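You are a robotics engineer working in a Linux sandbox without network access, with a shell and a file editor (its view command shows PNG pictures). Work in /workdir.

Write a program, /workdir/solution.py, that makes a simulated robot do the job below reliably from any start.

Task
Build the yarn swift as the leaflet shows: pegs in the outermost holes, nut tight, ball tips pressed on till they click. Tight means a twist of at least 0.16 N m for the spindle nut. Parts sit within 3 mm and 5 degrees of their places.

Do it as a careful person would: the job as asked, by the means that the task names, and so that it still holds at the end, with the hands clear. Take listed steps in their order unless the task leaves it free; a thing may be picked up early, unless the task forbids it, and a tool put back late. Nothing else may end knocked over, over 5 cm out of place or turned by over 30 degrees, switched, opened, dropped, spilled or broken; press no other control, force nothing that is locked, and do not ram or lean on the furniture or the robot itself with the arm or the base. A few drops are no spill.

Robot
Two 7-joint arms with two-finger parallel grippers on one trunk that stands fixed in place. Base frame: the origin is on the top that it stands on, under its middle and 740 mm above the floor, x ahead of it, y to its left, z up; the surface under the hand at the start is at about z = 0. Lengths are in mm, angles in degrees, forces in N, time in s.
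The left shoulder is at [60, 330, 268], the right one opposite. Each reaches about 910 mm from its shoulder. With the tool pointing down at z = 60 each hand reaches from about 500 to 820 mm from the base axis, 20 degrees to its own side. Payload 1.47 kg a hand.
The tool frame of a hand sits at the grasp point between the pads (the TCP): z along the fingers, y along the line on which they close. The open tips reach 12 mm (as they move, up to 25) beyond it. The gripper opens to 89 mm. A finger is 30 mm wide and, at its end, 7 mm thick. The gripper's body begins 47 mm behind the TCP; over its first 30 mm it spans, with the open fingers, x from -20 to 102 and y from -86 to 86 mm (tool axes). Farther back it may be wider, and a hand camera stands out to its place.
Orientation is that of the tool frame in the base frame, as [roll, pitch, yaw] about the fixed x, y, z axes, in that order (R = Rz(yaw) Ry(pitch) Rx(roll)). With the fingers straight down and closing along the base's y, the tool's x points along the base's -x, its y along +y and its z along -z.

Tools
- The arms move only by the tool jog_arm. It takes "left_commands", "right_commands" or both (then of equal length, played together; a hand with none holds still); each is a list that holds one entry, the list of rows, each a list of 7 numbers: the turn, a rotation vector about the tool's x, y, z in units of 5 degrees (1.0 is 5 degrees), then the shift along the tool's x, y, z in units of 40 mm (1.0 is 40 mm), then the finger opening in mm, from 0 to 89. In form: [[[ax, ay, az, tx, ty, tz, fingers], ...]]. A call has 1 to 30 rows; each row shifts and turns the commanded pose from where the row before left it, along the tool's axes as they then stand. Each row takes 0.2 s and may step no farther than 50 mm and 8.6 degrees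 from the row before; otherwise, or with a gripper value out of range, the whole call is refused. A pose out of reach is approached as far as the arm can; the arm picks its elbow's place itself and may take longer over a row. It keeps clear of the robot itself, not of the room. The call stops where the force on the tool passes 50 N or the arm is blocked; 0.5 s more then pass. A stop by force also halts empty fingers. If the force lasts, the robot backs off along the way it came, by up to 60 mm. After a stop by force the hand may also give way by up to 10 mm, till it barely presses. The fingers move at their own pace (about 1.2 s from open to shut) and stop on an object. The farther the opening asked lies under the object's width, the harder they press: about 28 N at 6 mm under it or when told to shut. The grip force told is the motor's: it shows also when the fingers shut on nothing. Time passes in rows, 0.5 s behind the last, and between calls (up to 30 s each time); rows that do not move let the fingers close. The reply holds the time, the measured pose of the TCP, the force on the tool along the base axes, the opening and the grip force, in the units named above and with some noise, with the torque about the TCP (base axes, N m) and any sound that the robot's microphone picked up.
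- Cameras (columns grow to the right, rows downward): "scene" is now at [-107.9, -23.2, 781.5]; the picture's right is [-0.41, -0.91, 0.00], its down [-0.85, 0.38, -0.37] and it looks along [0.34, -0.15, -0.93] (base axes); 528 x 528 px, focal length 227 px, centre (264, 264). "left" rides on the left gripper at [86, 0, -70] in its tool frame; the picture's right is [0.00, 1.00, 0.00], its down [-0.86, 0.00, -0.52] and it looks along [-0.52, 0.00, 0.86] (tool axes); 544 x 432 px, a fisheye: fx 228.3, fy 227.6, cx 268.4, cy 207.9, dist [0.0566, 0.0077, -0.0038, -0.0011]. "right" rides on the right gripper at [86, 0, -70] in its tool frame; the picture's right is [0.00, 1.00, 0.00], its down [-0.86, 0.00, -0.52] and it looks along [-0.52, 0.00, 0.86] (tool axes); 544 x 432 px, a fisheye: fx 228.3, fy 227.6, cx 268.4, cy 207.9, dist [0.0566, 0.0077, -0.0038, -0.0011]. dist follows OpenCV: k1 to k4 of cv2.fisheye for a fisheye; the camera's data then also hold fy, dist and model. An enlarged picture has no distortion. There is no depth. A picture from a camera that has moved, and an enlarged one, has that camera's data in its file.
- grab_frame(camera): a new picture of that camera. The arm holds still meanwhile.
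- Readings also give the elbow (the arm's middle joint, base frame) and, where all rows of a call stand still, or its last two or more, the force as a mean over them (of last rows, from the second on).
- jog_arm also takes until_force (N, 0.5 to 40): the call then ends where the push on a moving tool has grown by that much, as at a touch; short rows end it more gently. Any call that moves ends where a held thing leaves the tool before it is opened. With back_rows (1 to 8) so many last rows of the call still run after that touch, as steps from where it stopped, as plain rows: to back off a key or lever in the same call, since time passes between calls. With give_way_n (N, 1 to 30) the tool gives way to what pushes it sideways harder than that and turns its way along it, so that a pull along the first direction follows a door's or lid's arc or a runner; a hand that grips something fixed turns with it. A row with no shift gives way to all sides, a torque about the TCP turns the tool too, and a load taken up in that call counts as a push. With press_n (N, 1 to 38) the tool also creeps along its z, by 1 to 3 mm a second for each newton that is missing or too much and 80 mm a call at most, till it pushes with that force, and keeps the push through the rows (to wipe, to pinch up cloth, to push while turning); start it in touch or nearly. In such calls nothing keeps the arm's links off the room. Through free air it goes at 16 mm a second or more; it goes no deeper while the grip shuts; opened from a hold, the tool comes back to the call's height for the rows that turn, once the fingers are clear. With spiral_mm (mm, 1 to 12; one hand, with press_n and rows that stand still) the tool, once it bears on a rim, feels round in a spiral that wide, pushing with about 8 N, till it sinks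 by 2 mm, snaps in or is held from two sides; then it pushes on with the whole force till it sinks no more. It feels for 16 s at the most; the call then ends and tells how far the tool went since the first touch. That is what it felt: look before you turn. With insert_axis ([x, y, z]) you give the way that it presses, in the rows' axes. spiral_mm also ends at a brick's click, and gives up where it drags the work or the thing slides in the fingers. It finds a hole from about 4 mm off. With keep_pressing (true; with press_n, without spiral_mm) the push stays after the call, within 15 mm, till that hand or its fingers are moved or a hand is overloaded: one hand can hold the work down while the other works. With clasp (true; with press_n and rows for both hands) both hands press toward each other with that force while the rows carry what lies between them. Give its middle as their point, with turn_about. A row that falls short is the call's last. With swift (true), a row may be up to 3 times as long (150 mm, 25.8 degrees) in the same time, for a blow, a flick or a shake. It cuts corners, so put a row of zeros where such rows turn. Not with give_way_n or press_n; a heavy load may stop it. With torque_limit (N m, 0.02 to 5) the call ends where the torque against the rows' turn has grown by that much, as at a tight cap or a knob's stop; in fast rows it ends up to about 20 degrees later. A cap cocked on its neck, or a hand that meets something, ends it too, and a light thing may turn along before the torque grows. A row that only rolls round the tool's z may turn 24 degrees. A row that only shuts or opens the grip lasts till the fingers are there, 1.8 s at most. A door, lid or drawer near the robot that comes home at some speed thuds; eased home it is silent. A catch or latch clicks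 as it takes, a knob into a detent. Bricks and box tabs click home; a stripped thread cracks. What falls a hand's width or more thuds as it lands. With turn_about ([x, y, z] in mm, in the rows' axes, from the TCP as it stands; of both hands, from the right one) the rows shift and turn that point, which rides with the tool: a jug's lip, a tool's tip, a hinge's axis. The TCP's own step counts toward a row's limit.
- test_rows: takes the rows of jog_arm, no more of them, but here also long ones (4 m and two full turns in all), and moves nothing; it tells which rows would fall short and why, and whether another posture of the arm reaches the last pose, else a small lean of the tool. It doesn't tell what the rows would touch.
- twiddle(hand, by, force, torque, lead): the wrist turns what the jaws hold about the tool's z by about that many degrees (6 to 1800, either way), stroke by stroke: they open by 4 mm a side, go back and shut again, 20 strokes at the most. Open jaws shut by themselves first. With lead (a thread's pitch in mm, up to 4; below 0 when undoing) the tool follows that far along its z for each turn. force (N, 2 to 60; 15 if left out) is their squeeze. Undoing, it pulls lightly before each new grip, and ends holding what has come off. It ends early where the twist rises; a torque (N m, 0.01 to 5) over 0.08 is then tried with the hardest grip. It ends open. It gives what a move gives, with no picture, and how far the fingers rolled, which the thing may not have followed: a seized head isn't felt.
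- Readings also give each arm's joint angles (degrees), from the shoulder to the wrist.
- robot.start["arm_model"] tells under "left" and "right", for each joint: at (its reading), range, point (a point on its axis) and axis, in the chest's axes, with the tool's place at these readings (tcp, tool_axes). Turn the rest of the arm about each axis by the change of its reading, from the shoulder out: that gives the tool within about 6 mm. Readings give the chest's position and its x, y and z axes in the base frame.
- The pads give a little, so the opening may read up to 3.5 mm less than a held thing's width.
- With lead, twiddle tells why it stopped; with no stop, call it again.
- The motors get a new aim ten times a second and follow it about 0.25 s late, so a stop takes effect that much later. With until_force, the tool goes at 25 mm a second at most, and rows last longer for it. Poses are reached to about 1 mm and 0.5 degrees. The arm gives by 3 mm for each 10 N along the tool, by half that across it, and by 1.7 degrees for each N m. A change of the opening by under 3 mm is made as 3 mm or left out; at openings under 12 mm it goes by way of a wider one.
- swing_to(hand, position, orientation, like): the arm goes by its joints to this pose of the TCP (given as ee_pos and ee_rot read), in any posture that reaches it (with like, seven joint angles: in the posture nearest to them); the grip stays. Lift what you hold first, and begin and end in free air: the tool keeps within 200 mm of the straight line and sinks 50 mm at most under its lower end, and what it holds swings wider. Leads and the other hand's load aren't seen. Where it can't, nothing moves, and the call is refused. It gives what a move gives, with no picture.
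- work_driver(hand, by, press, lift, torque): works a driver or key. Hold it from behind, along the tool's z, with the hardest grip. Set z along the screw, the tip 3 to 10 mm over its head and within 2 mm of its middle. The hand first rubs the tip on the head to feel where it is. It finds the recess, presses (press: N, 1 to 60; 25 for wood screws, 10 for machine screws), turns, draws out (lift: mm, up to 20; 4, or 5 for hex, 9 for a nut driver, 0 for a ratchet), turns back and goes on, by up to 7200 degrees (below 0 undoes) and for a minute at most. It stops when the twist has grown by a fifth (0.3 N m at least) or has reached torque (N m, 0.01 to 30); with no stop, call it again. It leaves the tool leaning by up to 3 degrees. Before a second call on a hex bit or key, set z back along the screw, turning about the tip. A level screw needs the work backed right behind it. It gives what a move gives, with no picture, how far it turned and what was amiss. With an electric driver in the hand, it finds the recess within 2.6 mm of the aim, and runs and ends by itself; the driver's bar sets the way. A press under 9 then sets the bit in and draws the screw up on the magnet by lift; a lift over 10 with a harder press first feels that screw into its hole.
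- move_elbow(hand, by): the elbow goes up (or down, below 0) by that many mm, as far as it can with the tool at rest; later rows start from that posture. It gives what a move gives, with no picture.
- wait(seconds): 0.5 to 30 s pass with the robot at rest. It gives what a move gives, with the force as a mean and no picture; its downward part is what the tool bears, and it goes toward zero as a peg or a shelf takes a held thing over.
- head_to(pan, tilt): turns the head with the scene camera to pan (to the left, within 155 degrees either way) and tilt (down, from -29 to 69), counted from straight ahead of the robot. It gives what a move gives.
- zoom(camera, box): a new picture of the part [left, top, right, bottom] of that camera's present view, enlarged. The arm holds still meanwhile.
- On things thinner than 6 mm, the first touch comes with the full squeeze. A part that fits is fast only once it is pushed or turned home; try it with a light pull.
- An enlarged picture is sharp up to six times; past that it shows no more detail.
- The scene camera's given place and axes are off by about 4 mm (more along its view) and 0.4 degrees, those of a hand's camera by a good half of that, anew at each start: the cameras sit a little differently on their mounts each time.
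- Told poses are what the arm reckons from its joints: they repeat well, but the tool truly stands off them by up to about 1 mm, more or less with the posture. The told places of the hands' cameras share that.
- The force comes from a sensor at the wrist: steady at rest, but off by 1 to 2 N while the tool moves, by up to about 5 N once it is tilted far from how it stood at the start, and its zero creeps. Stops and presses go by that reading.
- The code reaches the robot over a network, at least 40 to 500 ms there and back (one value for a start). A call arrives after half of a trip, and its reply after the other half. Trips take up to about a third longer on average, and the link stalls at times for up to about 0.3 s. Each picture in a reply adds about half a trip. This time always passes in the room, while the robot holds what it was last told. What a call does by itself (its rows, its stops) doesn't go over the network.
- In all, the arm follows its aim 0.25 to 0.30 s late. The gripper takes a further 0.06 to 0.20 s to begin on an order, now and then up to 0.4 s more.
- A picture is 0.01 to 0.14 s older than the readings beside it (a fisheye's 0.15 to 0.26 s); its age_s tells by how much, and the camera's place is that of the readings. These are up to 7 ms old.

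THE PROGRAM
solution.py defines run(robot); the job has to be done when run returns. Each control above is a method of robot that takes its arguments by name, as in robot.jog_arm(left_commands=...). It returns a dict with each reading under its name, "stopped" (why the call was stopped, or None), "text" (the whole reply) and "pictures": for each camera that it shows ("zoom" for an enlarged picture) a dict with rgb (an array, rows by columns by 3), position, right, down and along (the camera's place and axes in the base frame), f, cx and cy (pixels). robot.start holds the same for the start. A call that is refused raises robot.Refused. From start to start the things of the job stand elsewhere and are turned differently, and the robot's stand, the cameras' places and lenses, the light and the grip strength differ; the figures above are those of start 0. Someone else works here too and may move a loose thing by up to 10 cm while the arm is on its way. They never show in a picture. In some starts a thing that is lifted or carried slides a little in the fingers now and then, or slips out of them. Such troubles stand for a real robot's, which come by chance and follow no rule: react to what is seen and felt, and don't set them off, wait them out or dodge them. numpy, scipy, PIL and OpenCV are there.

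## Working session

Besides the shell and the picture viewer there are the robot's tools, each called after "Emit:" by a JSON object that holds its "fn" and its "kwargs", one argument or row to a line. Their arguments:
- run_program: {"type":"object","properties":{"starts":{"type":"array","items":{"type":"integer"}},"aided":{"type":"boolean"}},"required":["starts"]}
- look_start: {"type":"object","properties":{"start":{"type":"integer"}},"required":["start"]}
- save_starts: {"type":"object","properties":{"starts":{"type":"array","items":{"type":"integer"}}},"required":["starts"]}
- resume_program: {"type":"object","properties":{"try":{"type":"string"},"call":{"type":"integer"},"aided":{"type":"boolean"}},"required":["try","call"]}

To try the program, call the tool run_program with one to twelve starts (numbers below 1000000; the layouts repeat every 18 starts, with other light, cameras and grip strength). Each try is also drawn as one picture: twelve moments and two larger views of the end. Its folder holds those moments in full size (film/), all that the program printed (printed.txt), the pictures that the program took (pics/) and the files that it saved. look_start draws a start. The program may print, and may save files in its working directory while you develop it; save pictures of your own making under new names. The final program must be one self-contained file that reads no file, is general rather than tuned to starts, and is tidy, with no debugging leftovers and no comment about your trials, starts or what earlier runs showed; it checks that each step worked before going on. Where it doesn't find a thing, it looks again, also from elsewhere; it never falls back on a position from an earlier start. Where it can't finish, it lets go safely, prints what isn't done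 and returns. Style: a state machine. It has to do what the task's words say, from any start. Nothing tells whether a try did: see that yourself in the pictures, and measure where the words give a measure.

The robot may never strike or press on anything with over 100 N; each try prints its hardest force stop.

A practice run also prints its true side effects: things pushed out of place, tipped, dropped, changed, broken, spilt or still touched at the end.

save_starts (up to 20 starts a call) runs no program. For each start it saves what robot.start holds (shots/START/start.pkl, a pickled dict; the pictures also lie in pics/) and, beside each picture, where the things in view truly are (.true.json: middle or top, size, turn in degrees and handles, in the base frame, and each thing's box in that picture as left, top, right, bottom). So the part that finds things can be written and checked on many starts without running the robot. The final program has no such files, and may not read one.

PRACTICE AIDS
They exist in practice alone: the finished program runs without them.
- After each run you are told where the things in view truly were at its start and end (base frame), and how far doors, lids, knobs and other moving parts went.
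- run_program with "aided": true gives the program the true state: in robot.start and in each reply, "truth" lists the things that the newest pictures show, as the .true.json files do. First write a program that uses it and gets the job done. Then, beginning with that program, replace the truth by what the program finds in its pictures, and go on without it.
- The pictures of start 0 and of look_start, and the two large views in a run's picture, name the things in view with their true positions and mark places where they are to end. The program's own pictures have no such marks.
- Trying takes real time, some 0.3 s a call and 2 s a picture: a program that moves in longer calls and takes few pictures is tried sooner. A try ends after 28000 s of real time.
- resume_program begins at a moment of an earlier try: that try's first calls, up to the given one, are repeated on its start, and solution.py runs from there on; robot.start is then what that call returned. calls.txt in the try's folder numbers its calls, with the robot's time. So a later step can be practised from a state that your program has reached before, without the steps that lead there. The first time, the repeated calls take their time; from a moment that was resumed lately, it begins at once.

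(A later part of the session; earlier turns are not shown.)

```bash
cd /workdir && cat src/30_arms.py src/40_room.py
```

```text
# ---------------------------------------------------------------- the arms

class Chain:
    """One arm's joints, built from the model that the robot gives."""

    def __init__(self, model, chest):
        self.at = np.array(model['at'])
        self.limits = np.array(model['range'])
        self.points = np.array(model['point']) + chest
        self.axes = unit(np.array(model['axis']))
        self.tcp = np.array(model['tcp']) + chest
        self.tool = Rot.from_matrix(np.array(model['tool_axes']).T).as_matrix()
        self.shoulder = self.points[0]
        points, axes, tool = (v[0] for v in self.forward(np.zeros((1, 7))))
        self.signs = np.sign([axes[0, 2], axes[4, 2], axes[6, 2]])
        self.upper, self.fore = points[3] - points[1], points[4] - points[3]
        self.wrist = place_of(tool) - points[4]

    def forward(self, q):
        """Joint points, joint axes and tool poses for rows of joint angles."""
        turn, shift = np.tile(np.eye(3), (len(q), 1, 1)), np.zeros((len(q), 3))
        points, axes = [], []
        for j in range(7):
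            points.append(turn @ self.points[j] + shift)
            axes.append(turn @ self.axes[j])
            step = Rot.from_rotvec(np.outer(q[:, j] - self.at[j], self.axes[j]), degrees=True)
            turn = turn @ step.as_matrix()
            shift = points[-1] - turn @ self.points[j]
        return np.stack(points, 1), np.stack(axes, 1), frame(turn @ self.tcp + shift, turn @ self.tool)

    def inverse(self, poses):
        """Joint angles with the elbow upright for tool poses, and which of them are in reach."""
        poses = np.reshape(poses, (-1, 4, 4))
        z = poses[:, :3, 2]
        upper, fore = norm(self.upper), norm(self.fore)
        hub = place_of(poses) - self.wrist[2] * z - self.shoulder
        out = unit(hub * [1, 1, 0])
        side = unit(out - z * dot(out, z)[:, None])
        for _ in range(8):
            wrist = hub + self.wrist[0] * side
            ahead, span = np.sign(dot(wrist, out)), np.maximum(norm(wrist), 1.)
            azimuth = heading_of(wrist * ahead[:, None])
            rise = np.arctan2(norm(wrist[:, :2]) * ahead, wrist[:, 2])
            a, b = (np.arccos(np.clip((m * m + span ** 2 - n * n) / (2 * m * span), -1, 1))
                    for m, n in ((upper, fore), (fore, upper)))
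            pitch = rise + b - math.atan2(self.fore[0], self.fore[2])
            axis = flat(azimuth) * np.sin(pitch)[:, None] + UP * np.cos(pitch)[:, None]
            normal = flat(azimuth + 90)
            hinge = np.cross(axis, z)
            hinge = unit(hinge * np.sign(dot(hinge, normal))[:, None] + 1e-3 * normal)
            before, side = side, unit(np.cross(z, hinge))

        def angle(start, end, about):
            return np.degrees(np.arctan2(dot(np.cross(start, end), about), dot(start, end)))

        shoulder = np.degrees(rise - a - math.atan2(self.upper[0], self.upper[2]))
        q = np.stack([azimuth * self.signs[0], shoulder, 0 * azimuth, np.degrees(pitch) - shoulder,
                      angle(normal, hinge, axis) * self.signs[1], angle(axis, z, hinge),
                      angle(side, poses[:, :3, 0], z) * self.signs[2]], 1)
        ok = (span < upper + fore - 12) & (span > 90) & (norm(side - before) < .01)
        ok &= np.all((q > self.limits[:, 0] + 4) & (q < self.limits[:, 1] - 4), 1)
        return q, ok


SHUT_TIP = 24.3


def tip_reach(opening):
    """How far the fingertips stand beyond the TCP."""
    return float(np.interp(opening, (22, 32, 45, 60, 75, 89), (25, 24.7, 23.5, 20.9, 17, 12)))


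class Fingers(namedtuple('Fingers', 'opening')):
    """The edges of the fingertips that a hand's camera sees, in the tool's frame."""
    LINES = np.array([((-13, .5, 0), (13, .5, 0)), ((-15, .25, -3), (-15, .25, -30)),
                      ((15, 2.5, -1.2), (15, 6.5, -1.2)), ((15, 7.2, -1), (15, 7.2, -9))])

    def edges(self, eye):
        lines = self.LINES + (0, self.opening / 2, tip_reach(self.opening))
        return [stretch(a, b, norm(b - a) / 12.5) for side in (1, -1) for a, b in lines * (1, side, 1)]

    def holds(self, p):
        return np.zeros(p.shape[:-1], bool)


class Hand:
    """An arm with its gripper and camera. aim is the pose that the motors were last given."""

    def __init__(self, robot, name, readings):
        self.robot, self.name, self.readings = robot, name, readings
        self.chain = Chain(robot.start['arm_model'][name], np.array(robot.start['chest position']))
        lens = robot.start['pictures'][name]
        self.eye = inv(self.pose) @ Picture(lens).told
        self.lens = np.array([[lens['f'], 0, lens['cx']], [0, lens['fy'], lens['cy']], [0, 0, 1]])
        self.distortion, self.picture_size = np.array(lens['dist'], float), lens['rgb'].shape[1::-1]
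        self.mount = np.eye(4)
        self.aim, self.opening, self.trail = self.pose, min(self.width, 89.), []
        self.load, self.load_pose, self.load_width, self.clicked = None, None, 0., False

    def reading(self, what):
        return np.array(self.readings[f'{self.name}_{what}'], float)

    @property
    def pose(self):
        return frame(self.reading('ee_pos'), Rot.from_euler('xyz', self.reading('ee_rot'), degrees=True).as_matrix())

    @property
    def joints(self):
        return self.reading('joint angles')

    @property
    def width(self):
        return float(self.reading('width'))

    @property
    def thrust(self):
        """How hard the hand presses down."""
        return float(self.reading('contact_force')[2])

    @property
    def holding(self):
        return self.load is not None and abs(self.width - self.load_width) < 5 and self.reading('finger_force') > 10

    def take(self, part, load_pose):
        self.load, self.load_pose, self.load_width = part, load_pose, self.width

    def call(self, control, **arguments):
        try:
            reply = getattr(self.robot, control)(**arguments)
        except self.robot.Refused as refusal:
            raise Trouble(f'{control} was refused: {refusal}') from refusal
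        self.readings.update({key: value for key, value in reply.items() if key != 'pictures'})
        heard = reply['text'].partition('heard:')[2]
        self.clicked |= 'snap' in heard or 'click' in heard
        return reply

    def jog(self, poses, **options):
        """One row to each of the poses. Tells why the call stopped early, if it did."""
        rows = [[*(turn_between(a, b) / 5), *(place_of(inv(a) @ b) / 40), self.opening]
                for a, b in zip([self.aim, *poses], poses)]
        stopped = self.call('jog_arm', **{f'{self.name}_commands': [np.array(rows).tolist()]}, **options)['stopped']
        if 'press_n' in options:
            self.aim = self.pose
        elif stopped:
            way = unit(place_of(poses[-1]) - place_of(self.aim))
            self.aim = shifted(self.aim, way * dot(way, place_of(self.pose) - place_of(self.aim)))
        else:
            self.aim = poses[-1]
        if norm(place_of(self.aim) - place_of(self.pose)) > 8 + .6 * norm(self.reading('contact_force')):
            self.aim = self.pose
            return stopped or 'fell short'
        return stopped

    def glide(self, goal, step=30., **options):
        """Moves in a straight line, by step mm a row. Tells why it stopped early, if it did."""
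        count = math.ceil(max(norm(place_of(goal) - place_of(self.aim)) / step,
                              norm(turn_between(self.aim, goal)) / min(step / 2, 7), 1e-3))
        poses = [between(self.aim, goal, (k + 1) / count) for k in range(count)]
        for first in range(0, count, 30):
            stopped = self.jog(poses[first:first + 30], **options)
            if stopped:
                return stopped
        return None

    def move(self, goal, step=30., **options):
        stopped = self.glide(goal, step, **options)
        if stopped:
            raise Trouble(f'the {self.name} hand was stopped: {stopped}')

    def home_in(self, goal, tolerance=.35):
        """Comes down on a pose, again and again with the miss taken out, as the joints have play."""
        aim = goal
        for _ in range(3):
            self.move(raised(aim, 8))
            self.jog([raised(aim, 4), aim])
            miss = place_of(goal) - place_of(self.pose)
            if norm(miss[:2]) < tolerance:
                break
            aim = shifted(aim, .7 * miss)

    def swing(self, goal, joints):
        """Goes by the joints to a pose. Where the robot won't swing, the tool is led along the same way."""
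        angles = Rot.from_matrix(goal[:3, :3]).as_euler('xyz', degrees=True)
        try:
            stopped = self.call('swing_to', hand=self.name, position=place_of(goal).tolist(),
                                orientation=angles.tolist(), like=joints.tolist())['stopped']
        except Trouble:
            way = np.linspace(self.joints, joints, 2 + int(abs(joints - self.joints).max() / 10))
            for pose in [*self.chain.forward(way)[2][1:-1], goal]:
                self.move(pose)
            return
        self.aim = self.pose if stopped else goal
        if stopped:
            raise Trouble(f'the {self.name} arm was stopped: {stopped}')

    def set_fingers(self, opening):
        self.opening = float(np.clip(opening, 0, 89))
        for _ in range(3):
            before = self.width
            self.jog([self.aim] * 2)
            if abs(self.width - self.opening) < 2 or abs(self.width - before) < .5 or self.reading('finger_force') > 15:
                break

    def look(self, point, radius):
        """An enlarged picture of what lies within radius of a point."""
        local = carry(inv(self.pose @ self.eye), point)
        middle = cv2.fisheye.distortPoints(local[None, None, :2] / max(local[2], 1.), self.lens, self.distortion)[0, 0]
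        half = int(np.clip(self.lens[0, 0] * radius / norm(local), 36, 140))
        corner = np.clip(middle - half, 0, np.array(self.picture_size) - 2 * half).astype(int)
        return self.zoom([*corner.tolist(), *(corner + 2 * half).tolist()])

    def zoom(self, box):
        data = self.call('zoom', camera=self.name, box=box)['pictures']['zoom']
        return Picture(data, self.mount, (self.pose, self.width, tip_reach(self.width)))

    def check_camera(self):
        """Corrects the camera's place on the hand by where it sees the open fingertips."""
        picture = self.look(carry(self.pose, UP * 8), self.width / 2 + 22)
        picture.gripper = None
        found = fit([picture], [Fingers(self.width)], self.pose, (5, 5, 5, 0, 0, 0), (6, 6, 10),
                    frame(axes=self.eye[:3, :3]))
        if found.support > SEEN:
            self.mount = inv(picture.told) @ self.pose @ inv(found.pose) @ picture.pose


def tipping(hub, point, angle):
    """How the cross moves when it tips on its spindle, down on the side of a point."""
    out = unit((point - hub) * [1, 1, 0])
    return frame(hub + 10 * out) @ nudge([0, 0, 0, *(np.cross(UP, out) * angle)]) @ frame(-hub - 10 * out)


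class Push:
    """A push at the end of an arm. The cross tips on its spindle under it, so the hand follows that arc.

    seat is the tool's pose with the part home and the cross level; height tells how far the part is from home.
    """
    PLAY, SLACK, GIVE = 4.3, .7, .11

    def __init__(self, hand, hub, seat, height):
        self.hand, self.hub, self.seat = hand, hub, seat
        self.rest, self.lead = hand.thrust, UP * height
        self.follow([self.tipped(shifted(seat, self.lead), angle) for angle in np.linspace(0, self.PLAY, 10)])

    def tipped(self, pose, angle):
        return tipping(self.hub, place_of(self.seat), angle) @ pose

    def follow(self, poses):
        stopped = self.hand.jog(poses)
        if stopped:
            raise Trouble(f'the push was stopped: {stopped}')
        self.force = self.hand.thrust - self.rest
        self.angle = self.PLAY + self.SLACK + self.GIVE * self.force
        *self.drift, self.height = place_of(self.tipped(self.hand.pose, -self.angle)) - place_of(self.seat)

    def press(self, force, lowest):
        """Goes deeper till the part clicks, the force is reached or the height is down to lowest."""
        while not self.hand.clicked and self.force < force and self.height > lowest:
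            by = np.clip(.6 * (force - self.force), 1, 2.5)
            self.lead = self.lead - [*(.4 * np.array(self.drift)), by]
            self.follow([self.tipped(shifted(self.seat, self.lead + UP * left), self.angle) for left in (by / 2, 0)])

    def rock(self, radius):
        """Circles about the line of the push, to free a part that has tilted or caught on an edge."""
        leads = [*(self.lead + radius * flat(np.arange(0, 361, 45))), self.lead]
        self.follow([self.tipped(shifted(self.seat, lead), self.angle) for lead in leads])

    def ease_off(self):
        """Takes the force off and lets the cross come back level."""
        slack, shares = UP * self.height, np.linspace(1, 0, 12)
        leads = slack + np.outer(np.maximum(2 * shares - 1, 0), self.lead - slack)
        self.hand.jog([self.tipped(shifted(self.seat, lead), self.angle * s) for lead, s in zip(leads, shares)])


# ---------------------------------------------------------------- keeping clear of things

# A box about a pose; radius rounds its upright edges outward and pad all of them.
Obstacle = namedtuple('Obstacle', 'pose half radius pad', defaults=(0., 0.))
TABLE_FAR, WALL_GAP = 750., 85.
# Nearer than this to the other arm, or to a shoulder's column, the robot may refuse a move.
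ARM_GAP, COLUMN_GAP = 64., 16.
LEAFLET_SLANT, LEAFLET_LEAN = 305., 30.


def post(x, y, radius, bottom, top):
    return Obstacle(frame((x, y, (bottom + top) / 2)), (0, 0, (top - bottom) / 2), radius)


MAST = [post(0, 0, 52, 0, 98), Obstacle(nudge([-72, 0, 450, 0, -4.6, 0]), (0, 0, 380), 34.)]


def obstacles_of(name, pose):
    kind = KINDS[name]
    if name == 'leaflet':
        sheet = pose @ nudge([0, 0, 0, -LEAFLET_LEAN, 0, 0]) @ frame((0, 0, LEAFLET_SLANT / 2))
        return [Obstacle(sheet, (kind.length / 2, 2, LEAFLET_SLANT / 2)),
                Obstacle(pose @ frame((0, 230, kind.top / 2)), (kind.length / 2, 80, kind.top / 2))]
    middle, half = pose @ frame((0, 0, (kind.bottom + kind.top) / 2)), (kind.top - kind.bottom) / 2
    if not kind.length:
        return [Obstacle(middle, (0, 0, half), kind.width / 2)]
    found = [Obstacle(middle, (kind.length / 2, kind.width / 2, half))]
    if name == 'base':
        found.append(Obstacle(pose @ frame((0, 0, SPINDLE_TOP / 2)), (0, 0, SPINDLE_TOP / 2), 4.))
    return found


def gaps(obstacles, balls):
    """The least distance between the obstacles and each row of balls (x, y, z, radius)."""
    centres = balls[..., :3].reshape(-1, 3).T
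    least = np.full(centres.shape[1], 999.)
    for o in obstacles:
        x, y, z = abs(o.pose[:3, :3].T @ (centres - place_of(o.pose)[:, None])) - np.reshape(o.half, (3, 1))
        side = np.sqrt(np.maximum(x, 0) ** 2 + np.maximum(y, 0) ** 2) + np.minimum(np.maximum(x, y), 0) - o.radius
        gap = np.sqrt(np.maximum(side, 0) ** 2 + np.maximum(z, 0) ** 2) + np.minimum(np.maximum(side, z), 0)
        least = np.minimum(least, gap - o.pad)
    return (least.reshape(balls.shape[:-1]) - balls[..., 3]).min(-1)


def placed(poses, balls):
    """Balls given in a frame, at each of that frame's poses."""
    centres = balls[:, :3] @ np.swapaxes(poses[..., :3, :3], -1, -2) + place_of(poses)[..., None, :]
    return np.concatenate([centres, np.broadcast_to(balls[:, 3:], centres.shape[:-1] + (1,))], -1)


def part_balls(name):
    kind = KINDS[name]
    if kind.length:
        end = (kind.length - kind.width) / 2 + 4
        return np.array([(x, 0, kind.top / 2, kind.width / 2) for x in np.linspace(-end, end, int(end / 10))])
    heights = np.arange(kind.bottom + 7, kind.top, 14) if name == 'peg' else [kind.top / 2]
    return np.array([(0, 0, z, kind.width / 2) for z in heights])


def gripper_balls(opening):
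    pad, tip, knuckle = opening / 2, tip_reach(opening), 33 + .43 * opening
    half = [(x, pad + 3.5, tip - 4, 4) for x in (-11, 0, 11)]
    half += [(x, pad + 6, tip - back, 6.5) for x in (-9, 9) for back in (15, 27)]
    half += [(0, pad + 16, -14, 15), (0, knuckle, -34, 16), (0, 28, -64, 20), (0, 16, -112, 34), (-34, 8, -92, 20)]
    middle = [(0, 0, -66, 19), (50, 0, -80, 18), (86, 0, -72, 20), (0, 0, -160, 44)]
    return np.array(half + [(x, -y, z, r) for x, y, z, r in half] + middle)


def arm_balls(chain, q):
    """Balls along the upper arm and along the rest of the arm, and the tool's poses."""
    points, axes, tool = chain.forward(q)
    shoulder, top, elbow, wrist, hub = (points[:, j] for j in (1, 2, 3, 4, 6))
    fore = unit(axes[:, 4] * np.sign(dot(axes[:, 4], wrist - elbow))[:, None])

    def stack(*balls):
        return np.stack([np.c_[centre, np.full(len(q), radius)] for centre, radius in balls], 1)

    upper = stack((shoulder, 68), *((shoulder + (top - shoulder) * share, 62) for share in (.25, .5, .75)))
    rest = stack((elbow, 80), *((wrist - fore * back, 56) for back in (280, 210, 140, 70)), (wrist, 60),
                 (hub, 44), (hub - tool[:, :3, 2] * 50, 48), (hub - tool[:, :3, 2] * 97, 56))
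    return upper, rest, tool


def shortest_way(chain, nodes, clearance, margin):
    """The joint angles on the way from the first node to the second; near these two it may pass closer than margin."""
    allowed = np.minimum(clearance(nodes) - 3, margin)
    cost = norm((nodes[:, None] - nodes) * [1, 1, 1, .7, .3, .3, .3]) + 25
    clear = set()
    while True:
        before = dijkstra(cost, indices=0, return_predecessors=True)[1]
        if before[1] < 0:
            return None
        path = [1]
        while path[0]:
            path.insert(0, before[path[0]])
        for a, b in set(zip(path, path[1:])) - clear:
            line = np.linspace(nodes[a], nodes[b], 6 + int(abs(nodes[b] - nodes[a]).max() / 2))
            gone = np.r_[0, np.cumsum(norm(np.diff(place_of(chain.forward(line)[2]), axis=0)))] * margin / 250
            needed = np.minimum(allowed[a] + gone, allowed[b] + gone[-1] - gone)
            if np.any(clearance(line) < np.minimum(needed, margin)):
                cost[a, b] = cost[b, a] = 0
                break
            clear.add((a, b))
        else:
            return nodes[path[1:]]


class Room:
    """What stands where, and ways for the arms between it."""
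    MARGIN = 25.

    def __init__(self, hands, table_sides):
        self.hands, self.table_sides, self.leeway = hands, table_sides, 0.
        self.parts = [Part(name) for name in KIT]

    def named(self, *names):
        return [part for part in self.parts if part.name in names]

    def missing(self):
        return [part for part in self.parts if part.pose is None]

    def shapes(self, parts):
        return [o for part in parts if part.pose is not None for o in obstacles_of(part.name, part.pose)]

    def take_stock(self, pictures):
        """Looks for the missing parts in pictures from high up.

        Where these show the whole table, dim signs count for a part that was seen before.
        """
        seen, robot = {}, MAST + self.columns()
        for part in self.missing():
            if part in self.racked():
                continue
            patches = [part.kind.patch] + ['tipped base'] * bool(part.name == 'base' and part.misses)
            if patches[0] not in seen:
                seen[patches[0]] = [(s, place_of(picture.pose)) for picture, patch in product(pictures, patches)
                                    for s in sight(picture, patch)]
            taken = robot + self.shapes(other for other in self.parts if other not in self.racked())
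            tall = robot + self.shapes(other for other in self.parts if other.name == 'leaflet'
                                       or other.kind.patch == patches[0] and (other.fitted or other.name == 'peg'))
            free = [s._replace(score=s.score - .12 * sum(norm(place_of(s.pose - miss)) < 15 for miss in part.misses))
                    for s, eye in seen[patches[0]] if gaps(taken, np.array([[*place_of(s.pose)[:2], 3, 6]])) > 0
                    and gaps(tall, np.linspace([*place_of(s.pose), 6], [*eye, 6], 60)) > 0]
            best = max(free, key=lambda s: s.score, default=None)
            if best and best.score > (DIM if part.misses and len(pictures) > 1 else 1):
                part.find(best.pose)
                self.fill_rack()

    def racked(self):
        """The pegs that have not left the rack."""
        return [peg for peg in self.named('peg') if not (peg.fitted or peg.misses)]

    def fill_rack(self):
        rack, = self.named('rack')
        for peg, x in zip(self.named('peg'), RACK_PLACES):
            if rack.pose is not None and peg in self.racked():
                peg.pose = rack.pose @ frame((x, 0, rack.kind.top))

    def on_table(self, balls):
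        x, y = balls[..., 0], balls[..., 1]
        return np.all((x > 0) & (y > self.table_sides[0]) & (y < self.table_sides[1]), -1)

    def walls(self):
        return [Obstacle(frame((0, self.table_sides[0] - WALL_GAP - 500, 0)), (2000, 500, 2000)),
                Obstacle(frame((TABLE_FAR + WALL_GAP + 500, 0, 0)), (500, 2000, 2000))]

    def columns(self):
        return [post(*hand.chain.shoulder[:2], 64, 0, 290) for hand in self.hands]

    def obstacles(self, hand, without=()):
        """Everything that a hand's arm has to keep clear of, but the table."""
        found = self.walls() + MAST + [column._replace(pad=COLUMN_GAP - self.leeway) for column in self.columns()]
        for other in self.hands:
            if other is not hand:
                upper, rest, tool = arm_balls(other.chain, other.joints[None])
                balls = np.vstack([upper[0], rest[0], placed(tool[0], gripper_balls(other.opening)[-8:])])
                found += [Obstacle(frame(ball[:3]), (0, 0, 0), 0., ball[3] + ARM_GAP - self.leeway) for ball in balls]
        return found + self.shapes(part for part in self.parts if part is not hand.load and part not in without)

    def clearance(self, hand, q, obstacles, tool_balls):
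        """How far the arm, with these balls at its tool, keeps from the obstacles and from itself."""
        upper, rest, tool = arm_balls(hand.chain, q)
        carried = placed(tool, tool_balls)
        apart = norm(carried[:, :, None, :3] - upper[:, None, :, :3]) - carried[:, :, None, 3] - upper[:, None, :, 3]
        return np.minimum.reduce([gaps(obstacles, np.hstack([rest, carried])), apart.min((1, 2)),
                                  gaps(self.walls(), upper) + self.MARGIN])

    def route(self, hand, start, goal, obstacles, tool_balls):
        """Joint angles to swing through, one after the other, from start to goal; or None."""
        obstacles = obstacles + [Obstacle(frame((0, 0, -500)), (2000, 2000, 500))]
        ends = hand.chain.forward(np.stack([start, goal]))[2]
        vias = [raised(end, by) for end in ends for by in (40, 90, 150, 220)]
        vias += [shifted(end, (by, 0, by / 2)) for end in ends for by in (70, 150)]
        foot = hand.chain.shoulder * [1, 1, 0]
        for share in (0, .5, 1):
            pose = hand.chain.forward((start + (goal - start) * share)[None])[2][0]
            out = unit(place_of(pose) * [1, 1, 0] - foot)
            vias += [frame(foot + out * radius + UP * z, pose[:3, :3])
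                     for radius in (240, 340, 440) for z in (200, 290, 380)]
        q, ok = hand.chain.inverse(np.array(vias))
        q = np.vstack([q[ok], *hand.trail])

        def clearance(joints):
            return self.clearance(hand, joints, obstacles, tool_balls)

        for margin in (self.MARGIN, self.MARGIN / 3):
            path = shortest_way(hand.chain, np.vstack([start, goal, q[clearance(q) > margin]]), clearance, margin)
            if path is not None:
                return path
        return None

    def travel(self, hand, goal):
        """Swings a hand, with what it holds, to a pose in free air."""
        q, ok = hand.chain.inverse(goal)
        obstacles, balls = self.obstacles(hand), gripper_balls(hand.width)
        free = ok[0] and self.clearance(hand, q, obstacles, balls)[0] > -5
        if hand.load:
            balls = np.vstack([balls, placed(hand.load_pose, part_balls(hand.load.name))])
        path = self.route(hand, hand.joints, q[0], obstacles, balls) if free else None
        if path is None:
            raise Trouble(f'the {hand.name} hand has no free way to {place_of(goal).round()}')
        stops, hand.trail = [], [hand.joints, *path]
        for a, b in zip(hand.trail, path):
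            count = 1 + int(abs(b - a)[0] / 75)
            stops += [a + (b - a) * (k + 1) / count for k in range(count)]
        for joints in stops[:-1]:
            hand.swing(hand.chain.forward(joints[None])[2][0], joints)
        hand.swing(goal, stops[-1])
```

```bash
cd /workdir && cat src/50_plan.py
```

```text
# ---------------------------------------------------------------- planning

HOVER, FINGER_PLAY, FINGER_HALF = 70., 14., 15.
ARM_LEVEL = 70.
QUARTERS = (0, 90, 180, 270)
LOWER_ARM, UPPER_ARM, NUT = 4, 5, 7

# A step of the leaflet: the part, the step whose part carries it, and its place on that part.
Step = namedtuple('Step', 'name on place')
STEPS = [
    Step('base', None, np.eye(4)),
    Step('foot', 0, upright((0, 0, 0), 90)),
    Step('spacer', 0, frame((0, 0, 22))),
    Step('washer', 0, frame((0, 0, 62))),
    Step('lower arm', 0, frame((0, 0, ARM_LEVEL))),
    Step('upper arm', LOWER_ARM, upright((0, 0, 0), 90)),
    Step('washer', 0, frame((0, 0, ARM_LEVEL + 18))),
    Step('nut', 0, frame((0, 0, ARM_LEVEL + 28))),
    *(Step('peg', arm, upright(flat(yaw) * PEG_RADIUS + UP * 18, yaw))
      for arm in (LOWER_ARM, UPPER_ARM) for yaw in (0, 180)),
    *(Step('ball', peg, frame((0, 0, PEG_SHOULDER))) for peg in range(8, 12)),
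]

# How a part is taken: the width between the fingers, how low their tips may go, and the choices
# of lean, of the place along a bar and of the camera's heading.
Grip = namedtuple('Grip', 'width floor leans offsets headings', defaults=((0,), (0,)))
GRIPS = {
    'base': Grip(8.2, 58, (0, 15, 28), (0,), range(0, 180, 15)),
    'foot': Grip(40, 2.5, (0, 12), (68,)),
    'lower arm': Grip(34, 2, (0, 12, -12), (44, 70), (180, 0)),
    'upper arm': Grip(34, 2, (0, 12, -12), (44, 70), (180, 0)),
    'spacer': Grip(38, 27, (0, 12, -12)),
    'washer': Grip(32, 1, (0, 7, -7)),
    'nut': Grip(30.5, 3, (0,)),
    'peg': Grip(14, 45, (0, 15, -15, 30)),
    'ball': Grip(27.8, 1.5, (0, 12, -12)),
}
# Leans, and holds off the pads' middle, that only serve to fetch a small part out of a tight corner.
STEEP_LEANS, EDGE_OFFSETS = (12, 20, 27, 33, -20, -27, -35, -45), (0, 9, -9)
# The hand can lean this far either way at the table, so it rights a fallen part by up to their difference.
LEAST_LEAN, MOST_LEAN = -62, 33
FALLEN_LEANS = (LEAST_LEAN, -45, -20, 0, 20, MOST_LEAN)
FALLEN_OFFSETS = {'base': (34, 60), 'peg': (6, -24, 34), 'ball': (-2,)}
DRAG, DRAG_LEANS = 45., (0, 15, 30, -15, -30, -45)
DRAG_OFFSETS = {'base': (45, -45), 'lower arm': (45, -45), 'foot': (0, 50, -50), 'upper arm': (0, 50, -50)}

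# A push fit: the heights over its seat at which a part meets its mate, gets tight, stays on by itself
# and is handed over to the fingertips; the steps of force that lead it in, and the most that the fingers' hold bears.
PushFit = namedtuple('PushFit', 'meets tight stays enough forces firm')
PUSH_FITS = {'peg': PushFit(PEG_STEM, 12.5, 10.5, 4, (7, 11, 14), 14),
             'ball': PushFit(PEG_TOP - PEG_SHOULDER, 9.5, 8, 4.5, (3.5, 5, 6.5), 10)}
PUSH_TILT = 7.

# hold is the tool's pose in the part's frame; pick and put are the tool's poses in the room.
Move = namedtuple('Move', 'score hand part width hold pick put drags', defaults=(False,))


def grips_of(part, cornered):
    """The grips to try on a part; more of them if it lies where the usual ones don't reach it."""
    grip = GRIPS[part.name]
    if part.fallen:
        offsets = FALLEN_OFFSETS.get(part.name, (0,))
        grip = Grip(44 if part.name == 'spacer' else grip.width, 1.5, FALLEN_LEANS, offsets, (180, 0))
        return [grip if cornered else grip._replace(offsets=offsets[:1], headings=(180,))]
    if cornered and not part.kind.length:
        return [grip._replace(leans=STEEP_LEANS), grip._replace(leans=(0, 7, -7), offsets=EDGE_OFFSETS)]
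    return [grip]


def holds_of(part, grip):
    """Tool poses in a part's frame, each with its drawback."""
    found, toll = [], .06 if part.fallen else 12 / max(*grip.leans, 1)
    for lean, offset, heading in product(grip.leans, grip.offsets, grip.headings):
        # The fingers' lower corner stands so near that their slanting edge meets the part low down.
        side, a = math.copysign(1, lean), math.radians(abs(lean))
        beside = min(FINGER_HALF * math.cos(a), min(part.kind.top / 4 - 1, 4) / max(math.tan(a), .01))
        corner = downward((offset, 0, grip.floor) + flat(heading) * side * beside, heading, lean)
        found.append((inv(part.rest) @ corner @ frame((-side * FINGER_HALF, 0, -tip_reach(grip.width))),
                      abs(lean) * toll + abs(offset - grip.offsets[0]) / 3))
    return found


def spins(name, pose):
    """A part's pose at each heading that will do as well."""
    turns = upright((0, 0, 0), np.arange(0., 360, 180 if KINDS[name].length else 15))
    return frame(place_of(pose), turns[:, :3, :3] @ pose[:3, :3])


def alike(part):
    """The poses in which a part would lie just as it does."""
    return spins(part.name, part.pose) if abs(part.pose[2, 2]) > .99 else part.pose[None]


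def needs_righting(part):
    return part.fallen and part.name not in ('base', 'peg')


def next_poses(part, target):
    """Where a part may go next: to the target or, if it has to be righted first, less tilted to where it lies."""
    if not needs_righting(part):
        return spins(part.name, target)
    now = round(tilt_of(part.pose))
    least = now + LEAST_LEAN - MOST_LEAN
    tilt = min([rest for rest in RESTS[part.name] if least <= rest < now], default=least)
    return spins(part.name, part.ground @ resting(part.name, tilt))


def rise_over(name, target):
    """How far over its place a part is brought, so that the camera sees that place."""
    if name in PUSH_FITS or tilt_of(target) > 5 or target[2, 3] < 1 and name != 'foot':
        return 60.
    return SPINDLE_TOP - target[2, 3] + (30 if KINDS[name].length else 62 if name == 'spacer' else 42)


def ease(room, hand, stops, obstacles, opening):
    """How well a hand can work at each of some poses: a score and the joint angles.

    stops holds these poses and, alike, the others that it passes on the same errand without a change of posture.
    """
    q, ok = hand.chain.inverse(np.concatenate(stops))
    first, gap = q[:len(stops[0])], np.full(len(q), -1.)
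    ok &= abs(q - np.tile(first, (len(stops), 1))).max(1) < 70
    if ok.any():
        gap[ok] = room.clearance(hand, q[ok], obstacles, gripper_balls(opening))
    score = np.minimum(gap, 20) - np.maximum(abs(q[:, 6]) - 60, 0) / 20 - np.maximum(abs(q[:, 3] - 104) - 64, 0) / 2
    return np.where(gap > 2, score, -np.inf).reshape(len(stops), -1).min(0), first


def stops_for(room, name, puts, target):
    """The tool's poses over a part's place, on it and, where it is pushed on, with the cross tipped."""
    stops = [puts, raised(puts, rise_over(name, target))]
    if name in PUSH_FITS and target[2, 3] > ARM_LEVEL:
        hub = place_of(room.named('base')[0].pose) + UP * ARM_LEVEL
        stops.append(tipping(hub, place_of(target), PUSH_TILT) @ puts)
    return stops


def moves_for(room, hand, part, targets, cornered=False):
    """Ways for one hand to bring a part to one of the target poses, which share one place."""
    grips, target = grips_of(part, cornered), targets[0]
    obstacles, opening = room.obstacles(hand, without=[part]), grips[0].width + FINGER_PLAY
    below = [p for p in room.parts if p.fitted and norm(place_of(p.pose)[:2] - place_of(target)[:2]) < 10]
    beside = room.obstacles(hand, without=[part] + below)
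    found = []
    for hold, drawback in (entry for grip in grips for entry in holds_of(part, grip)):
        picks, puts = alike(part) @ hold, targets @ hold
        if not LEAST_LEAN - 1 < math.degrees(math.atan2(-puts[0, 2, 0], -puts[0, 2, 2])) < MOST_LEAN + 1:
            continue
        pick_scores, pick_q = ease(room, hand, [picks, raised(picks, HOVER)], obstacles, opening)
        if pick_scores.max() == -np.inf:
            continue
        put_scores, put_q = ease(room, hand, stops_for(room, part.name, puts, target), beside, opening)
        scores = pick_scores[:, None] + put_scores - abs(pick_q[:, None, 6] - put_q[:, 6]) / 40 - drawback
        for i, j in zip(*np.unravel_index(np.argsort(-scores, None)[:4], scores.shape)):
            if scores[i, j] > -np.inf:
                found.append(Move(scores[i, j], hand, part, grips[0].width, hold, picks[i], puts[j]))
    return found


def can_carry(room, move):
    """Whether a free way leads to a part that has strayed, and from where a part is lifted to where it is lowered."""
    hand, name, load_pose = move.hand, move.part.name, inv(move.hold)
    ends = np.stack([raised(move.pick, HOVER), raised(move.put, rise_over(name, move.put @ load_pose))])
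    q, empty = hand.chain.inverse(ends)[0], gripper_balls(hand.width)
    if move.part.misses and room.route(hand, hand.joints, q[0], room.obstacles(hand), empty) is None:
        return False
    if move.drags:
        return True
    balls = np.vstack([gripper_balls(move.width), placed(load_pose, part_balls(name))])
    obstacles = room.obstacles(hand, without=[move.part])
    return room.clearance(hand, q, obstacles, balls).min() > 1 and room.route(hand, *q, obstacles, balls) is not None


def best_of(room, moves):
    return next((move for move in sorted(moves, key=lambda move: -move.score)[:8] if can_carry(room, move)), None)


def moves_toward(room, hand, parts, target):
    return [move for part in parts for move in moves_for(room, hand, part, next_poses(part, target))]


def rank_sites(room, hand, near):
    """Poses for the base foot near a pose, by the room that they leave the swift and the hand."""
    base, = room.named('base')
    grid = lattice(np.arange(-100., 241, 10), np.arange(-200., 201, 10), np.arange(-85., 86, 5))
    sites = upright(place_of(near) + grid * [1, 1, 0], yaw_of(near) + grid[:, 2])
    fixed = room.walls() + MAST + room.columns()
    lying = fixed + room.shapes(p for p in room.parts if p is not base)
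    standing = fixed + room.shapes(room.named('leaflet', 'rack'))
    standing += [post(*place_of(p.pose)[:2], 60 if p.kind.length else 30, 0, 200)
                 for p in room.named('lower arm', 'upper arm', 'washer', 'nut', 'peg', 'ball')]

    def cross(radii, z, radius):
        return np.array([(*(flat(yaw) * r)[:2], z, radius) for yaw in QUARTERS for r in radii])

    ends = placed(sites, cross([PEG_RADIUS], 0, 0))[..., :2]
    spans = norm(ends - hand.chain.shoulder[:2])
    score = np.minimum.reduce([norm(place_of(sites)[:, :2] - hand.chain.shoulder[:2]) - 195,
                               spans.min(1) - 130, 620 - spans.max(1), ends[..., 0].min(1) - 60,
                               ends[..., 1].min(1) - room.table_sides[0], room.table_sides[1] - ends[..., 1].max(1)])
    for obstacles, balls in ((lying, cross(range(30, 140, 26), 11, 22)),
                             (standing, np.vstack([cross(range(80, 210, 25), 78, 19), cross([PEG_RADIUS], 170, 25)]))):
        open_ = score > 0
        score[open_] = np.minimum(score[open_], gaps(obstacles, placed(sites[open_], balls)))
    score = np.minimum(score, 45) - norm(grid[:, :2]) / 60 - abs(grid[:, 2]) / 40 - 999 * (score < 5)
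    while score.max() > -100:
        best = score.argmax()
        yield sites[best]
        score[norm((grid - grid[best]) * [1, 1, 2]) < 35] = -999


def landings(room, worker, part, target):
    """The part as it would lie at free places from which the worker can bring it on; the handiest first."""
    room, (right, left) = copy(room), room.table_sides
    room.parts = [other for other in room.parts if other is not part]
    taken = MAST + room.columns() + room.shapes(room.parts)
    spots = lattice(np.arange(60., 520, 30), np.arange(right + 60, left - 60, 30), [0.])
    spots = spots[gaps(taken, placed(frame(spots), np.array([(0, 0, z, 60) for z in (10, 70, 130)]))) > 0]
    spots = spots[np.argsort(norm(spots - place_of(part.pose + target) / 2))]
    for spot, turn in product(spots[:120:5], (0, 45, -45, 90) if part.fallen or part.kind.length else (0,)):
        landing = Part(part.name, upright(spot, heading_of(worker.chain.shoulder - spot) + turn) @ part.rest)
        balls = placed(landing.pose, part_balls(part.name))
        if (room.on_table(balls) and gaps(taken, balls) > 15
                and any(move.score > 10 for move in moves_toward(room, worker, [landing], target))):
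            yield landing


def best_relay(room, worker, parts, target):
    """A move that sets one of the parts down where the worker can take it."""
    for hand, part in product(sorted(room.hands, key=lambda h: h is not worker), parts):
        for landing in islice(landings(room, worker, part, target), 12):
            move = best_of(room, moves_for(room, hand, part, alike(landing), cornered=True))
            if move:
                return move
    return None


def ways_out(room, part):
    """The best free shifts along the table for a cornered part, each with the room that it has after it."""
    taken = [o._replace(pad=40) for o in MAST + room.columns()] + room.shapes(p for p in room.parts if p is not part)
    ways = DRAG * flat(np.arange(0., 360, 15))
    poses = shifted(part.pose, np.linspace(0, 1, 8)[:, None, None] * ways)
    free = gaps(taken, placed(poses, part_balls(part.name)))
    open_ = (free[0] < 50) & (free.min(0) > np.minimum(free[0], 8) - 2)
    open_ &= room.on_table(place_of(part.pose) + 2 * ways[:, None])
    return sorted(zip(ways[open_], free[-1, open_]), key=lambda entry: -entry[1])[:3]


def best_drag(room, parts):
    """A move that slides one of the parts out of a tight corner under the shut fingertips."""
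    found = []
    for hand, part in product(room.hands, parts):
        kind, width, obstacles = part.kind, GRIPS[part.name].width, room.obstacles(hand, without=[part])
        offsets, headings, leans = lattice(DRAG_OFFSETS.get(part.name, (0,)), range(0, 360, 15), DRAG_LEANS).T
        top = place_of(part.ground) + UP * 2 * carry(part.pose, UP * (kind.bottom + kind.top) / 2)[2]
        picks = downward(top + np.outer(offsets, part.pose[:3, 0]), headings, leans)
        picks = picks @ frame(np.outer(np.sign(leans), (-FINGER_HALF, 0, 0)) - UP * SHUT_TIP)
        hovers = ease(room, hand, [raised(picks, HOVER)], obstacles, width + FINGER_PLAY)[0]
        for way, free in ways_out(room, part):
            puts = shifted(picks, way)
            scores = ease(room, hand, [picks, puts, raised(picks, HOVER), raised(puts, HOVER)], obstacles, 0)[0]
            scores = np.minimum(scores, hovers) + free - abs(leans) / 4 - abs(offsets) / 8
            i = scores.argmax()
            if scores[i] > -np.inf:
                found.append(Move(scores[i], hand, part, width, inv(part.pose) @ picks[i], picks[i], puts[i], True))
    return best_of(room, found)


def rehearse(room, hand, site):
    """How many of the steps a hand can do with the base at a site."""
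    room, built = copy(room), []
    room.parts = [copy(part) for part in room.parts]
    for step in STEPS:
        target = site if step.on is None else built[step.on].pose @ step.place
        spare = [part for part in room.named(step.name) if not part.fitted]
        move = best_of(room, moves_toward(room, hand, spare, target))
        part = move.part if move else spare[0]
        if not move and (part.kind.length and not part.misses or not any(landings(room, hand, part, target))):
            break
        part.pose, part.fitted = target, True
        built.append(part)
    return len(built)
```

```bash
cd /workdir && sed -n 1,330p src/60_job.py
```

```text
# ---------------------------------------------------------------- the job

TABLE_LENGTH = 1400.
SURVEY_BOX, SURVEY_LEVEL = [130, 0, 410, 245], 430.
# Sets of places to look down from: x, and the distances from the table's right edge.
VIEWS = ((310, (260, 710, 1160)), (250, (200, 530, 870, 1200)), (380, (330, 620, 910, 1200)))
ARM_END = [Block(-60, 20, 33.6, -18, 0), Bore(0, 0, 5.05)]
PEG_END = [Drum(80, 7, PEG_SHOULDER, 7, 'top'), *STUD]
NUT_PITCH, NUT_TWIST = 1.25, .23
# Where to try a part that catches on an edge: along the fingers and across them.
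SIDESTEPS = ((0, 0), (1.3, 0), (-1.3, 0), (0, 1.3), (0, -1.3), (2.4, 0), (-2.4, 0))
# How far a part is moved to and fro each time that it catches on the spindle.
WRIGGLES = (1.3, 2, 1.3, 2, 2.6, 2.6)
# For each step: how many troubles, and how many choices of a move, are borne.
TROUBLES, CHOICES = 12, 18


def sidestep(pose, count):
    along, across = SIDESTEPS[count % len(SIDESTEPS)]
    return shifted(pose, along * np.cross(UP, pose[:3, 1]) + across * pose[:3, 1])


class Job:
    """The state machine. Each state is a method that returns the next one."""

    def __init__(self, robot):
        readings = {key: value for key, value in robot.start.items() if key != 'pictures'}
        self.hands = [Hand(robot, name, readings) for name in ('left', 'right')]
        self.room = Room(self.hands, table_sides([Picture(robot.start['pictures']['scene'])]))
        self.built, self.parked = [], set()
        self.worker = self.site = self.part = self.move = self.target = None
        self.hand, self.free_level = self.hands[0], 0.
        self.aside = self.offered = self.home = False
        self.surveys = self.troubles = self.choices = self.catches = 0

    @property
    def step(self):
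        return STEPS[len(self.built)]

    @property
    def place(self):
        """Where the present step's part belongs."""
        return self.site if self.step.on is None else self.built[self.step.on].pose @ self.step.place

    @property
    def next_plan(self):
        """The state that plans anew; the base's site is open till the base stands on it."""
        return self.plan_site if not self.built else self.measure_swift if self.troubles else self.choose

    # -- moving

    def park(self, hand):
        if hand.name in self.parked:
            return
        foot = hand.chain.shoulder * [1, 1, 0]
        for azimuth in np.sign(foot[1]) * np.array([60, 30, 0]):
            pose = downward(foot + flat(azimuth) * 250 + UP * 560, azimuth)
            if self.room.clearance(hand, hand.chain.inverse(pose)[0], self.room.walls(), gripper_balls(89))[0] > 25:
                break
        self.room.travel(hand, pose)
        self.parked.add(hand.name)

    def park_others(self, hand):
        for other in self.hands:
            if other is not hand:
                self.park(other)

    def send(self, hand, pose):
        """Brings a hand to a pose in free air, with the other one out of the way."""
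        self.park_others(hand)
        self.parked.discard(hand.name)
        self.hand, self.free_level = hand, 0.
        self.room.travel(hand, pose)
        self.free_level = pose[2, 3]

    def aim_at(self, target):
        self.move = self.move._replace(put=target @ inv(self.target) @ self.move.put)
        self.target = target

    def seat_pose(self):
        """The tool's pose with the held part in its place."""
        return self.move.put @ inv(self.move.hold) @ inv(self.hand.load_pose)

    def close_on_part(self):
        self.hand.set_fingers(0)
        if abs(self.hand.width + 1.5 - self.move.width) > 3.5:
            raise Trouble(f'the fingers did not close on the {self.part.name}')

    def let_go(self):
        """Opens the fingers and rises to where the camera sees the part."""
        hand, part = self.hand, self.part
        if hand.load:
            level = upright(place_of(self.target), yaw_of(hand.pose @ hand.load_pose))
            part.pose = self.target if tilt_of(self.target) > 45 else level
        hand.set_fingers(self.move.width + 12)
        hand.load = None
        level = self.free_level if self.aside else max(self.target[2, 3] + part.kind.top, SPINDLE_TOP) + 50
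        hand.move(raised(hand.aim, level - hand.pose[2, 3]), 15)

    def rise(self):
        """Takes the hand back up to the free air from which it came down."""
        self.hand.glide(raised(self.hand.aim, max(self.free_level - self.hand.pose[2, 3], 0)), 6)

    def touch_down(self, goal, step=1., force=3.):
        """Lowers the hand to a little under a goal. Tells whether it touched on the way."""
        hand = self.hand
        stopped = hand.glide(raised(hand.aim, goal[2, 3] - 4 - hand.pose[2, 3]), step, until_force=force)
        self.feel_load()
        return bool(stopped)

    def feel_load(self):
        if self.hand.load and not self.hand.holding:
            raise Trouble(f'the {self.part.name} has left the fingers')

    def slide_down(self, goal, slack, wriggles):
        """Lowers the held part along the spindle, wriggling it where it catches. Tells whether it came near goal."""
        hand = self.hand
        for reach in (0, *wriggles):
            if reach:
                low = raised(hand.aim, -2.5)
                hand.jog([*shifted(low, reach * flat(np.repeat(np.arange(8) * 135., 2))), low])
            if hand.pose[2, 3] < goal[2, 3] + 12 or not self.touch_down(raised(goal, 9), 2.5, 6):
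                self.touch_down(goal, 1.2, 4)
            if hand.pose[2, 3] < goal[2, 3] + slack:
                return True
        return False

    def enter(self, height):
        """Leads the held part over the spindle's end, which it meets at a height over its seat."""
        rim, self.offered = raised(self.seat_pose(), height), True
        for count in range(len(SIDESTEPS)):
            self.hand.home_in(raised(sidestep(rim, count), 4))
            if self.slide_down(raised(rim, -6), 2, WRIGGLES[:2]):
                return
            self.hand.move(raised(self.hand.aim, 10))
        raise Trouble(f'the {self.part.name} did not go over the spindle')

    def start_push(self, seat, rim, free):
        """Leads the hand from over the rim to the height at which the fit gets tight, and takes up the cross's play."""
        self.hand.home_in(raised(seat, rim + 3))
        self.hand.move(raised(self.hand.aim, free - rim - 3), 1)
        return Push(self.hand, place_of(self.built[LOWER_ARM].pose), seat, free)

    # -- measuring

    def look_down(self, x, y):
        """A wide picture of the table from high over a place."""
        self.send(min(self.hands, key=lambda h: abs(h.chain.shoulder[1] - y)), downward((x, y, SURVEY_LEVEL), 0))
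        if self.worker is None:
            self.hand.check_camera()
        return self.hand.zoom(SURVEY_BOX)

    def measure(self, part):
        """Measures a part that lies under the hand. One that went missing may have fallen over."""
        kind, strayed = part.kind, bool(part.misses) and part.name in RESTS
        middle = carry(part.pose, UP * (50 if part.name == 'base' else kind.top / 2))
        radius = 70 if kind.length else max(kind.width, kind.top * .8) / 2 + 20
        picture = self.hand.look(middle, radius * (1.4 if strayed else 1))
        if strayed:
            found = fit_rest(picture, part)
            if found.support > SEEN:
                part.pose = found.pose
            elif part.fallen:
                raise Trouble(f'the {part.name} is not where it was seen')
        if not part.fallen:
            self.measure_upright(part, picture)

    def measure_upright(self, part, picture):
        """Measures a part that rests as it should. A bar may turn out to be its twin."""
        kind, name = part.kind, part.name

        def fitted(as_name):
            return fit([picture], KINDS[as_name].solids, part.pose,
                       (8, 8, 3, 0, 0, 3) if kind.length else (8, 8, 0, 0, 0, 0), (15, 15, 0))

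        if kind.length:
            notched, plain = TWINS[kind.patch]
            sign = SPINDLE if notched == 'base' else [Notch(kind.width / 2 + 1.8, kind.width, kind.top)]
            name = notched if shows(picture, sign, fitted(notched).pose) > FAINT else plain
        found = fitted(name)
        centre = SPINDLE if name == 'base' else KINDS[name].solids[-1:]
        if found.support < SEEN or kind.length and shows(picture, centre, found.pose) < SEEN:
            raise Trouble(f'the {part.name} is not where it was seen')
        if name != part.name:
            twin, = self.room.named(name)
            if twin.fitted:
                raise Trouble(f'the {part.name} is not recognised')
            twin.name, part.name = part.name, name
        shift = place_of(found.pose - part.pose) * [1, 1, 0]
        if name == 'peg':
            rack, = self.room.named('rack')
            rack.pose = shifted(rack.pose, shift)
            self.room.fill_rack()
        else:
            part.pose = frame(place_of(part.pose) + shift, found.pose[:3, :3])

    def measure_load(self, carried):
        """Measures where the fingers have taken their part or, once it was carried, how far it has slid in them."""
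        hand = self.hand
        part, pose = hand.load, hand.pose @ hand.load_pose
        kind, long = part.kind, part.kind.length > 0 or part.name == 'peg'
        reach = 45 if kind.length else max(kind.width, kind.top * .7) / 2 + 22
        pictures = [hand.look(carry(pose, UP * kind.top * .6), reach)]
        if kind.length:
            pictures.append(hand.look(carry(pose, (kind.length / 4 + 40, 0, kind.top)), 60))
        if carried:
            pads = frame(carry(inv(hand.load_pose), UP * 15))
            found = fit(pictures, kind.solids, pose, (0, .4, 3, 0, 2 * long, 0), (0, 0, 9), pads)
        else:
            found = fit(pictures, kind.solids, pose, (3, .4, 0, 0, 0, 0), (5, 0, 0))
        if kind.length:
            found = fit(pictures[:1], kind.solids[-1:], found.pose, (2, 1, 0, 0, 0, 0), (2, 0, 0))
        if found.support < SEEN:
            raise Trouble(f'the {part.name} is not in the fingers as it was taken')
        hand.load_pose = inv(hand.pose) @ found.pose

    def locate(self, what, solids, pose, height):
        """Measures how far something that lies under the hand is from the pose it should have."""
        pictures = [self.hand.look(place_of(pose) + UP * height, 26)]
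        found = fit(pictures, solids, pose, (5, 5, 0, 0, 0, 2 * (solids is ARM_END)), (13, 13, 0))
        if solids is ARM_END and found.support > SEEN:
            found = fit(pictures, solids[1:], found.pose, (5, 5, 0, 0, 0, 0), (3, 3, 0))
        if found.support < SEEN:
            raise Trouble(f'the {what} is not where it was')
        return place_of(found.pose - pose)

    def measure_spindle(self):
        self.shift_swift(self.locate('spindle', SPINDLE, self.built[0].pose, SPINDLE_TOP - 4))

    def measure_seat(self):
        """Measures the spindle, hole or stud that the present part goes onto."""
        if self.step.name not in PUSH_FITS:
            self.measure_spindle()
            return self.aim_at(self.place)
        place, hub = self.place, place_of(self.built[LOWER_ARM].pose)
        shift = (self.locate('hole', ARM_END, place, 0) if self.step.name == 'peg' else
                 self.locate('stud', PEG_END, self.built[self.step.on].pose, PEG_TOP - 5))
        self.turn_cross(wrap(heading_of(place_of(place) + shift - hub) - heading_of(place_of(place) - hub)))
        return self.aim_at(shifted(place, shift))

    def shift_swift(self, by):
        for part in self.built:
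            part.pose = shifted(part.pose, by)

    def turn_cross(self, by):
        """Turns the arms with all that they carry or, while there are none, the feet."""
        hub = place_of(self.built[0].pose)
        for part in self.built[LOWER_ARM:] or self.built:
            part.pose = upright(hub, by) @ frame(-hub) @ part.pose

    # -- states

    def survey(self):
        """Looks down on the whole table."""
        right, (x, ys) = self.room.table_sides[0], VIEWS[self.surveys % len(VIEWS)]
        self.surveys += 1
        pictures = [self.look_down(x, right + y) for y in ys]
        right = min(right, table_sides(pictures)[0])
        self.room.table_sides = right, right + TABLE_LENGTH
        self.room.take_stock(pictures)
        for peg in self.room.named('peg'):
            if peg.pose is None:
                peg.misses.clear()
        self.room.fill_rack()
        if self.room.missing():
            raise Trouble(f'the {self.room.missing()[0].name} was not found')
        if self.worker is None:
            leaflet, = self.room.named('leaflet')
            near, far = sorted(self.room.named('base', 'foot'), key=lambda p: norm(place_of(p.pose - leaflet.pose)))
            near.name, far.name = 'base', 'foot'
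        return self.next_plan

    def search(self):
        """Looks down on the place where the hand was when a part went missing."""
        right, left = self.room.table_sides
        self.room.take_stock([self.look_down(310, np.clip(self.hand.pose[1, 3], right + 200, left - 200))])
        return self.survey if self.room.missing() else self.next_plan

    def plan_site(self):
        """Picks the hand that builds, and a place for the base that leaves room for every step."""
        base, = self.room.named('base')
        first = [*base.misses, base.pose][0]
        self.worker = min(self.hands, key=lambda h: norm(h.chain.shoulder - place_of(first)))
        self.park_others(self.worker)
        most = 0
        for site in islice(rank_sites(self.room, self.worker, first), 8):
            steps = rehearse(self.room, self.worker, site)
            if steps > most:
                self.site, most = site, steps
            if most == len(STEPS):
                break
        if not most:
            raise Trouble('there is no room to build the swift')
        return self.choose

    def choose(self):
        """Picks a part for the next step and the way to take it. If need be it is first righted or set down nearer."""
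        if len(self.built) == len(STEPS):
            return self.finish
        self.choices += 1
        if self.choices > CHOICES:
            return self.give_up
        room, step, target, self.part = self.room, self.step, self.place, None
        self.offered = self.home = False
        spare = [part for part in room.named(step.name) if not part.fitted]
        spare = [part for part in spare if not part.fallen] or spare
        self.park_others(self.worker)
        for room.leeway in (0., 12.):
            move = best_of(room, moves_toward(room, self.worker, spare, target))
            self.aside = not move or needs_righting(move.part)
            if not move:
                self.park(self.worker)
                move = best_relay(room, self.worker, spare, target)
            if move:
                break
        if not move and self.troubles:
            move = best_drag(room, [part for part in spare if part not in room.racked()])
        if not move:
            self.part = spare[self.troubles % len(spare)]
            raise Trouble(f'the {step.name} cannot be brought to its place from where it seems to lie')
        self.part, self.move, self.target = move.part, move, move.put @ inv(move.hold) if self.aside else target
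        return self.approach

    def approach(self):
        """Measures the part from above. If it is another or lies otherwise than thought, the plan is made anew."""
        hand, part = self.move.hand, self.part
        self.send(hand, raised(self.move.pick, HOVER))
        hand.set_fingers(self.move.width + FINGER_PLAY)
```

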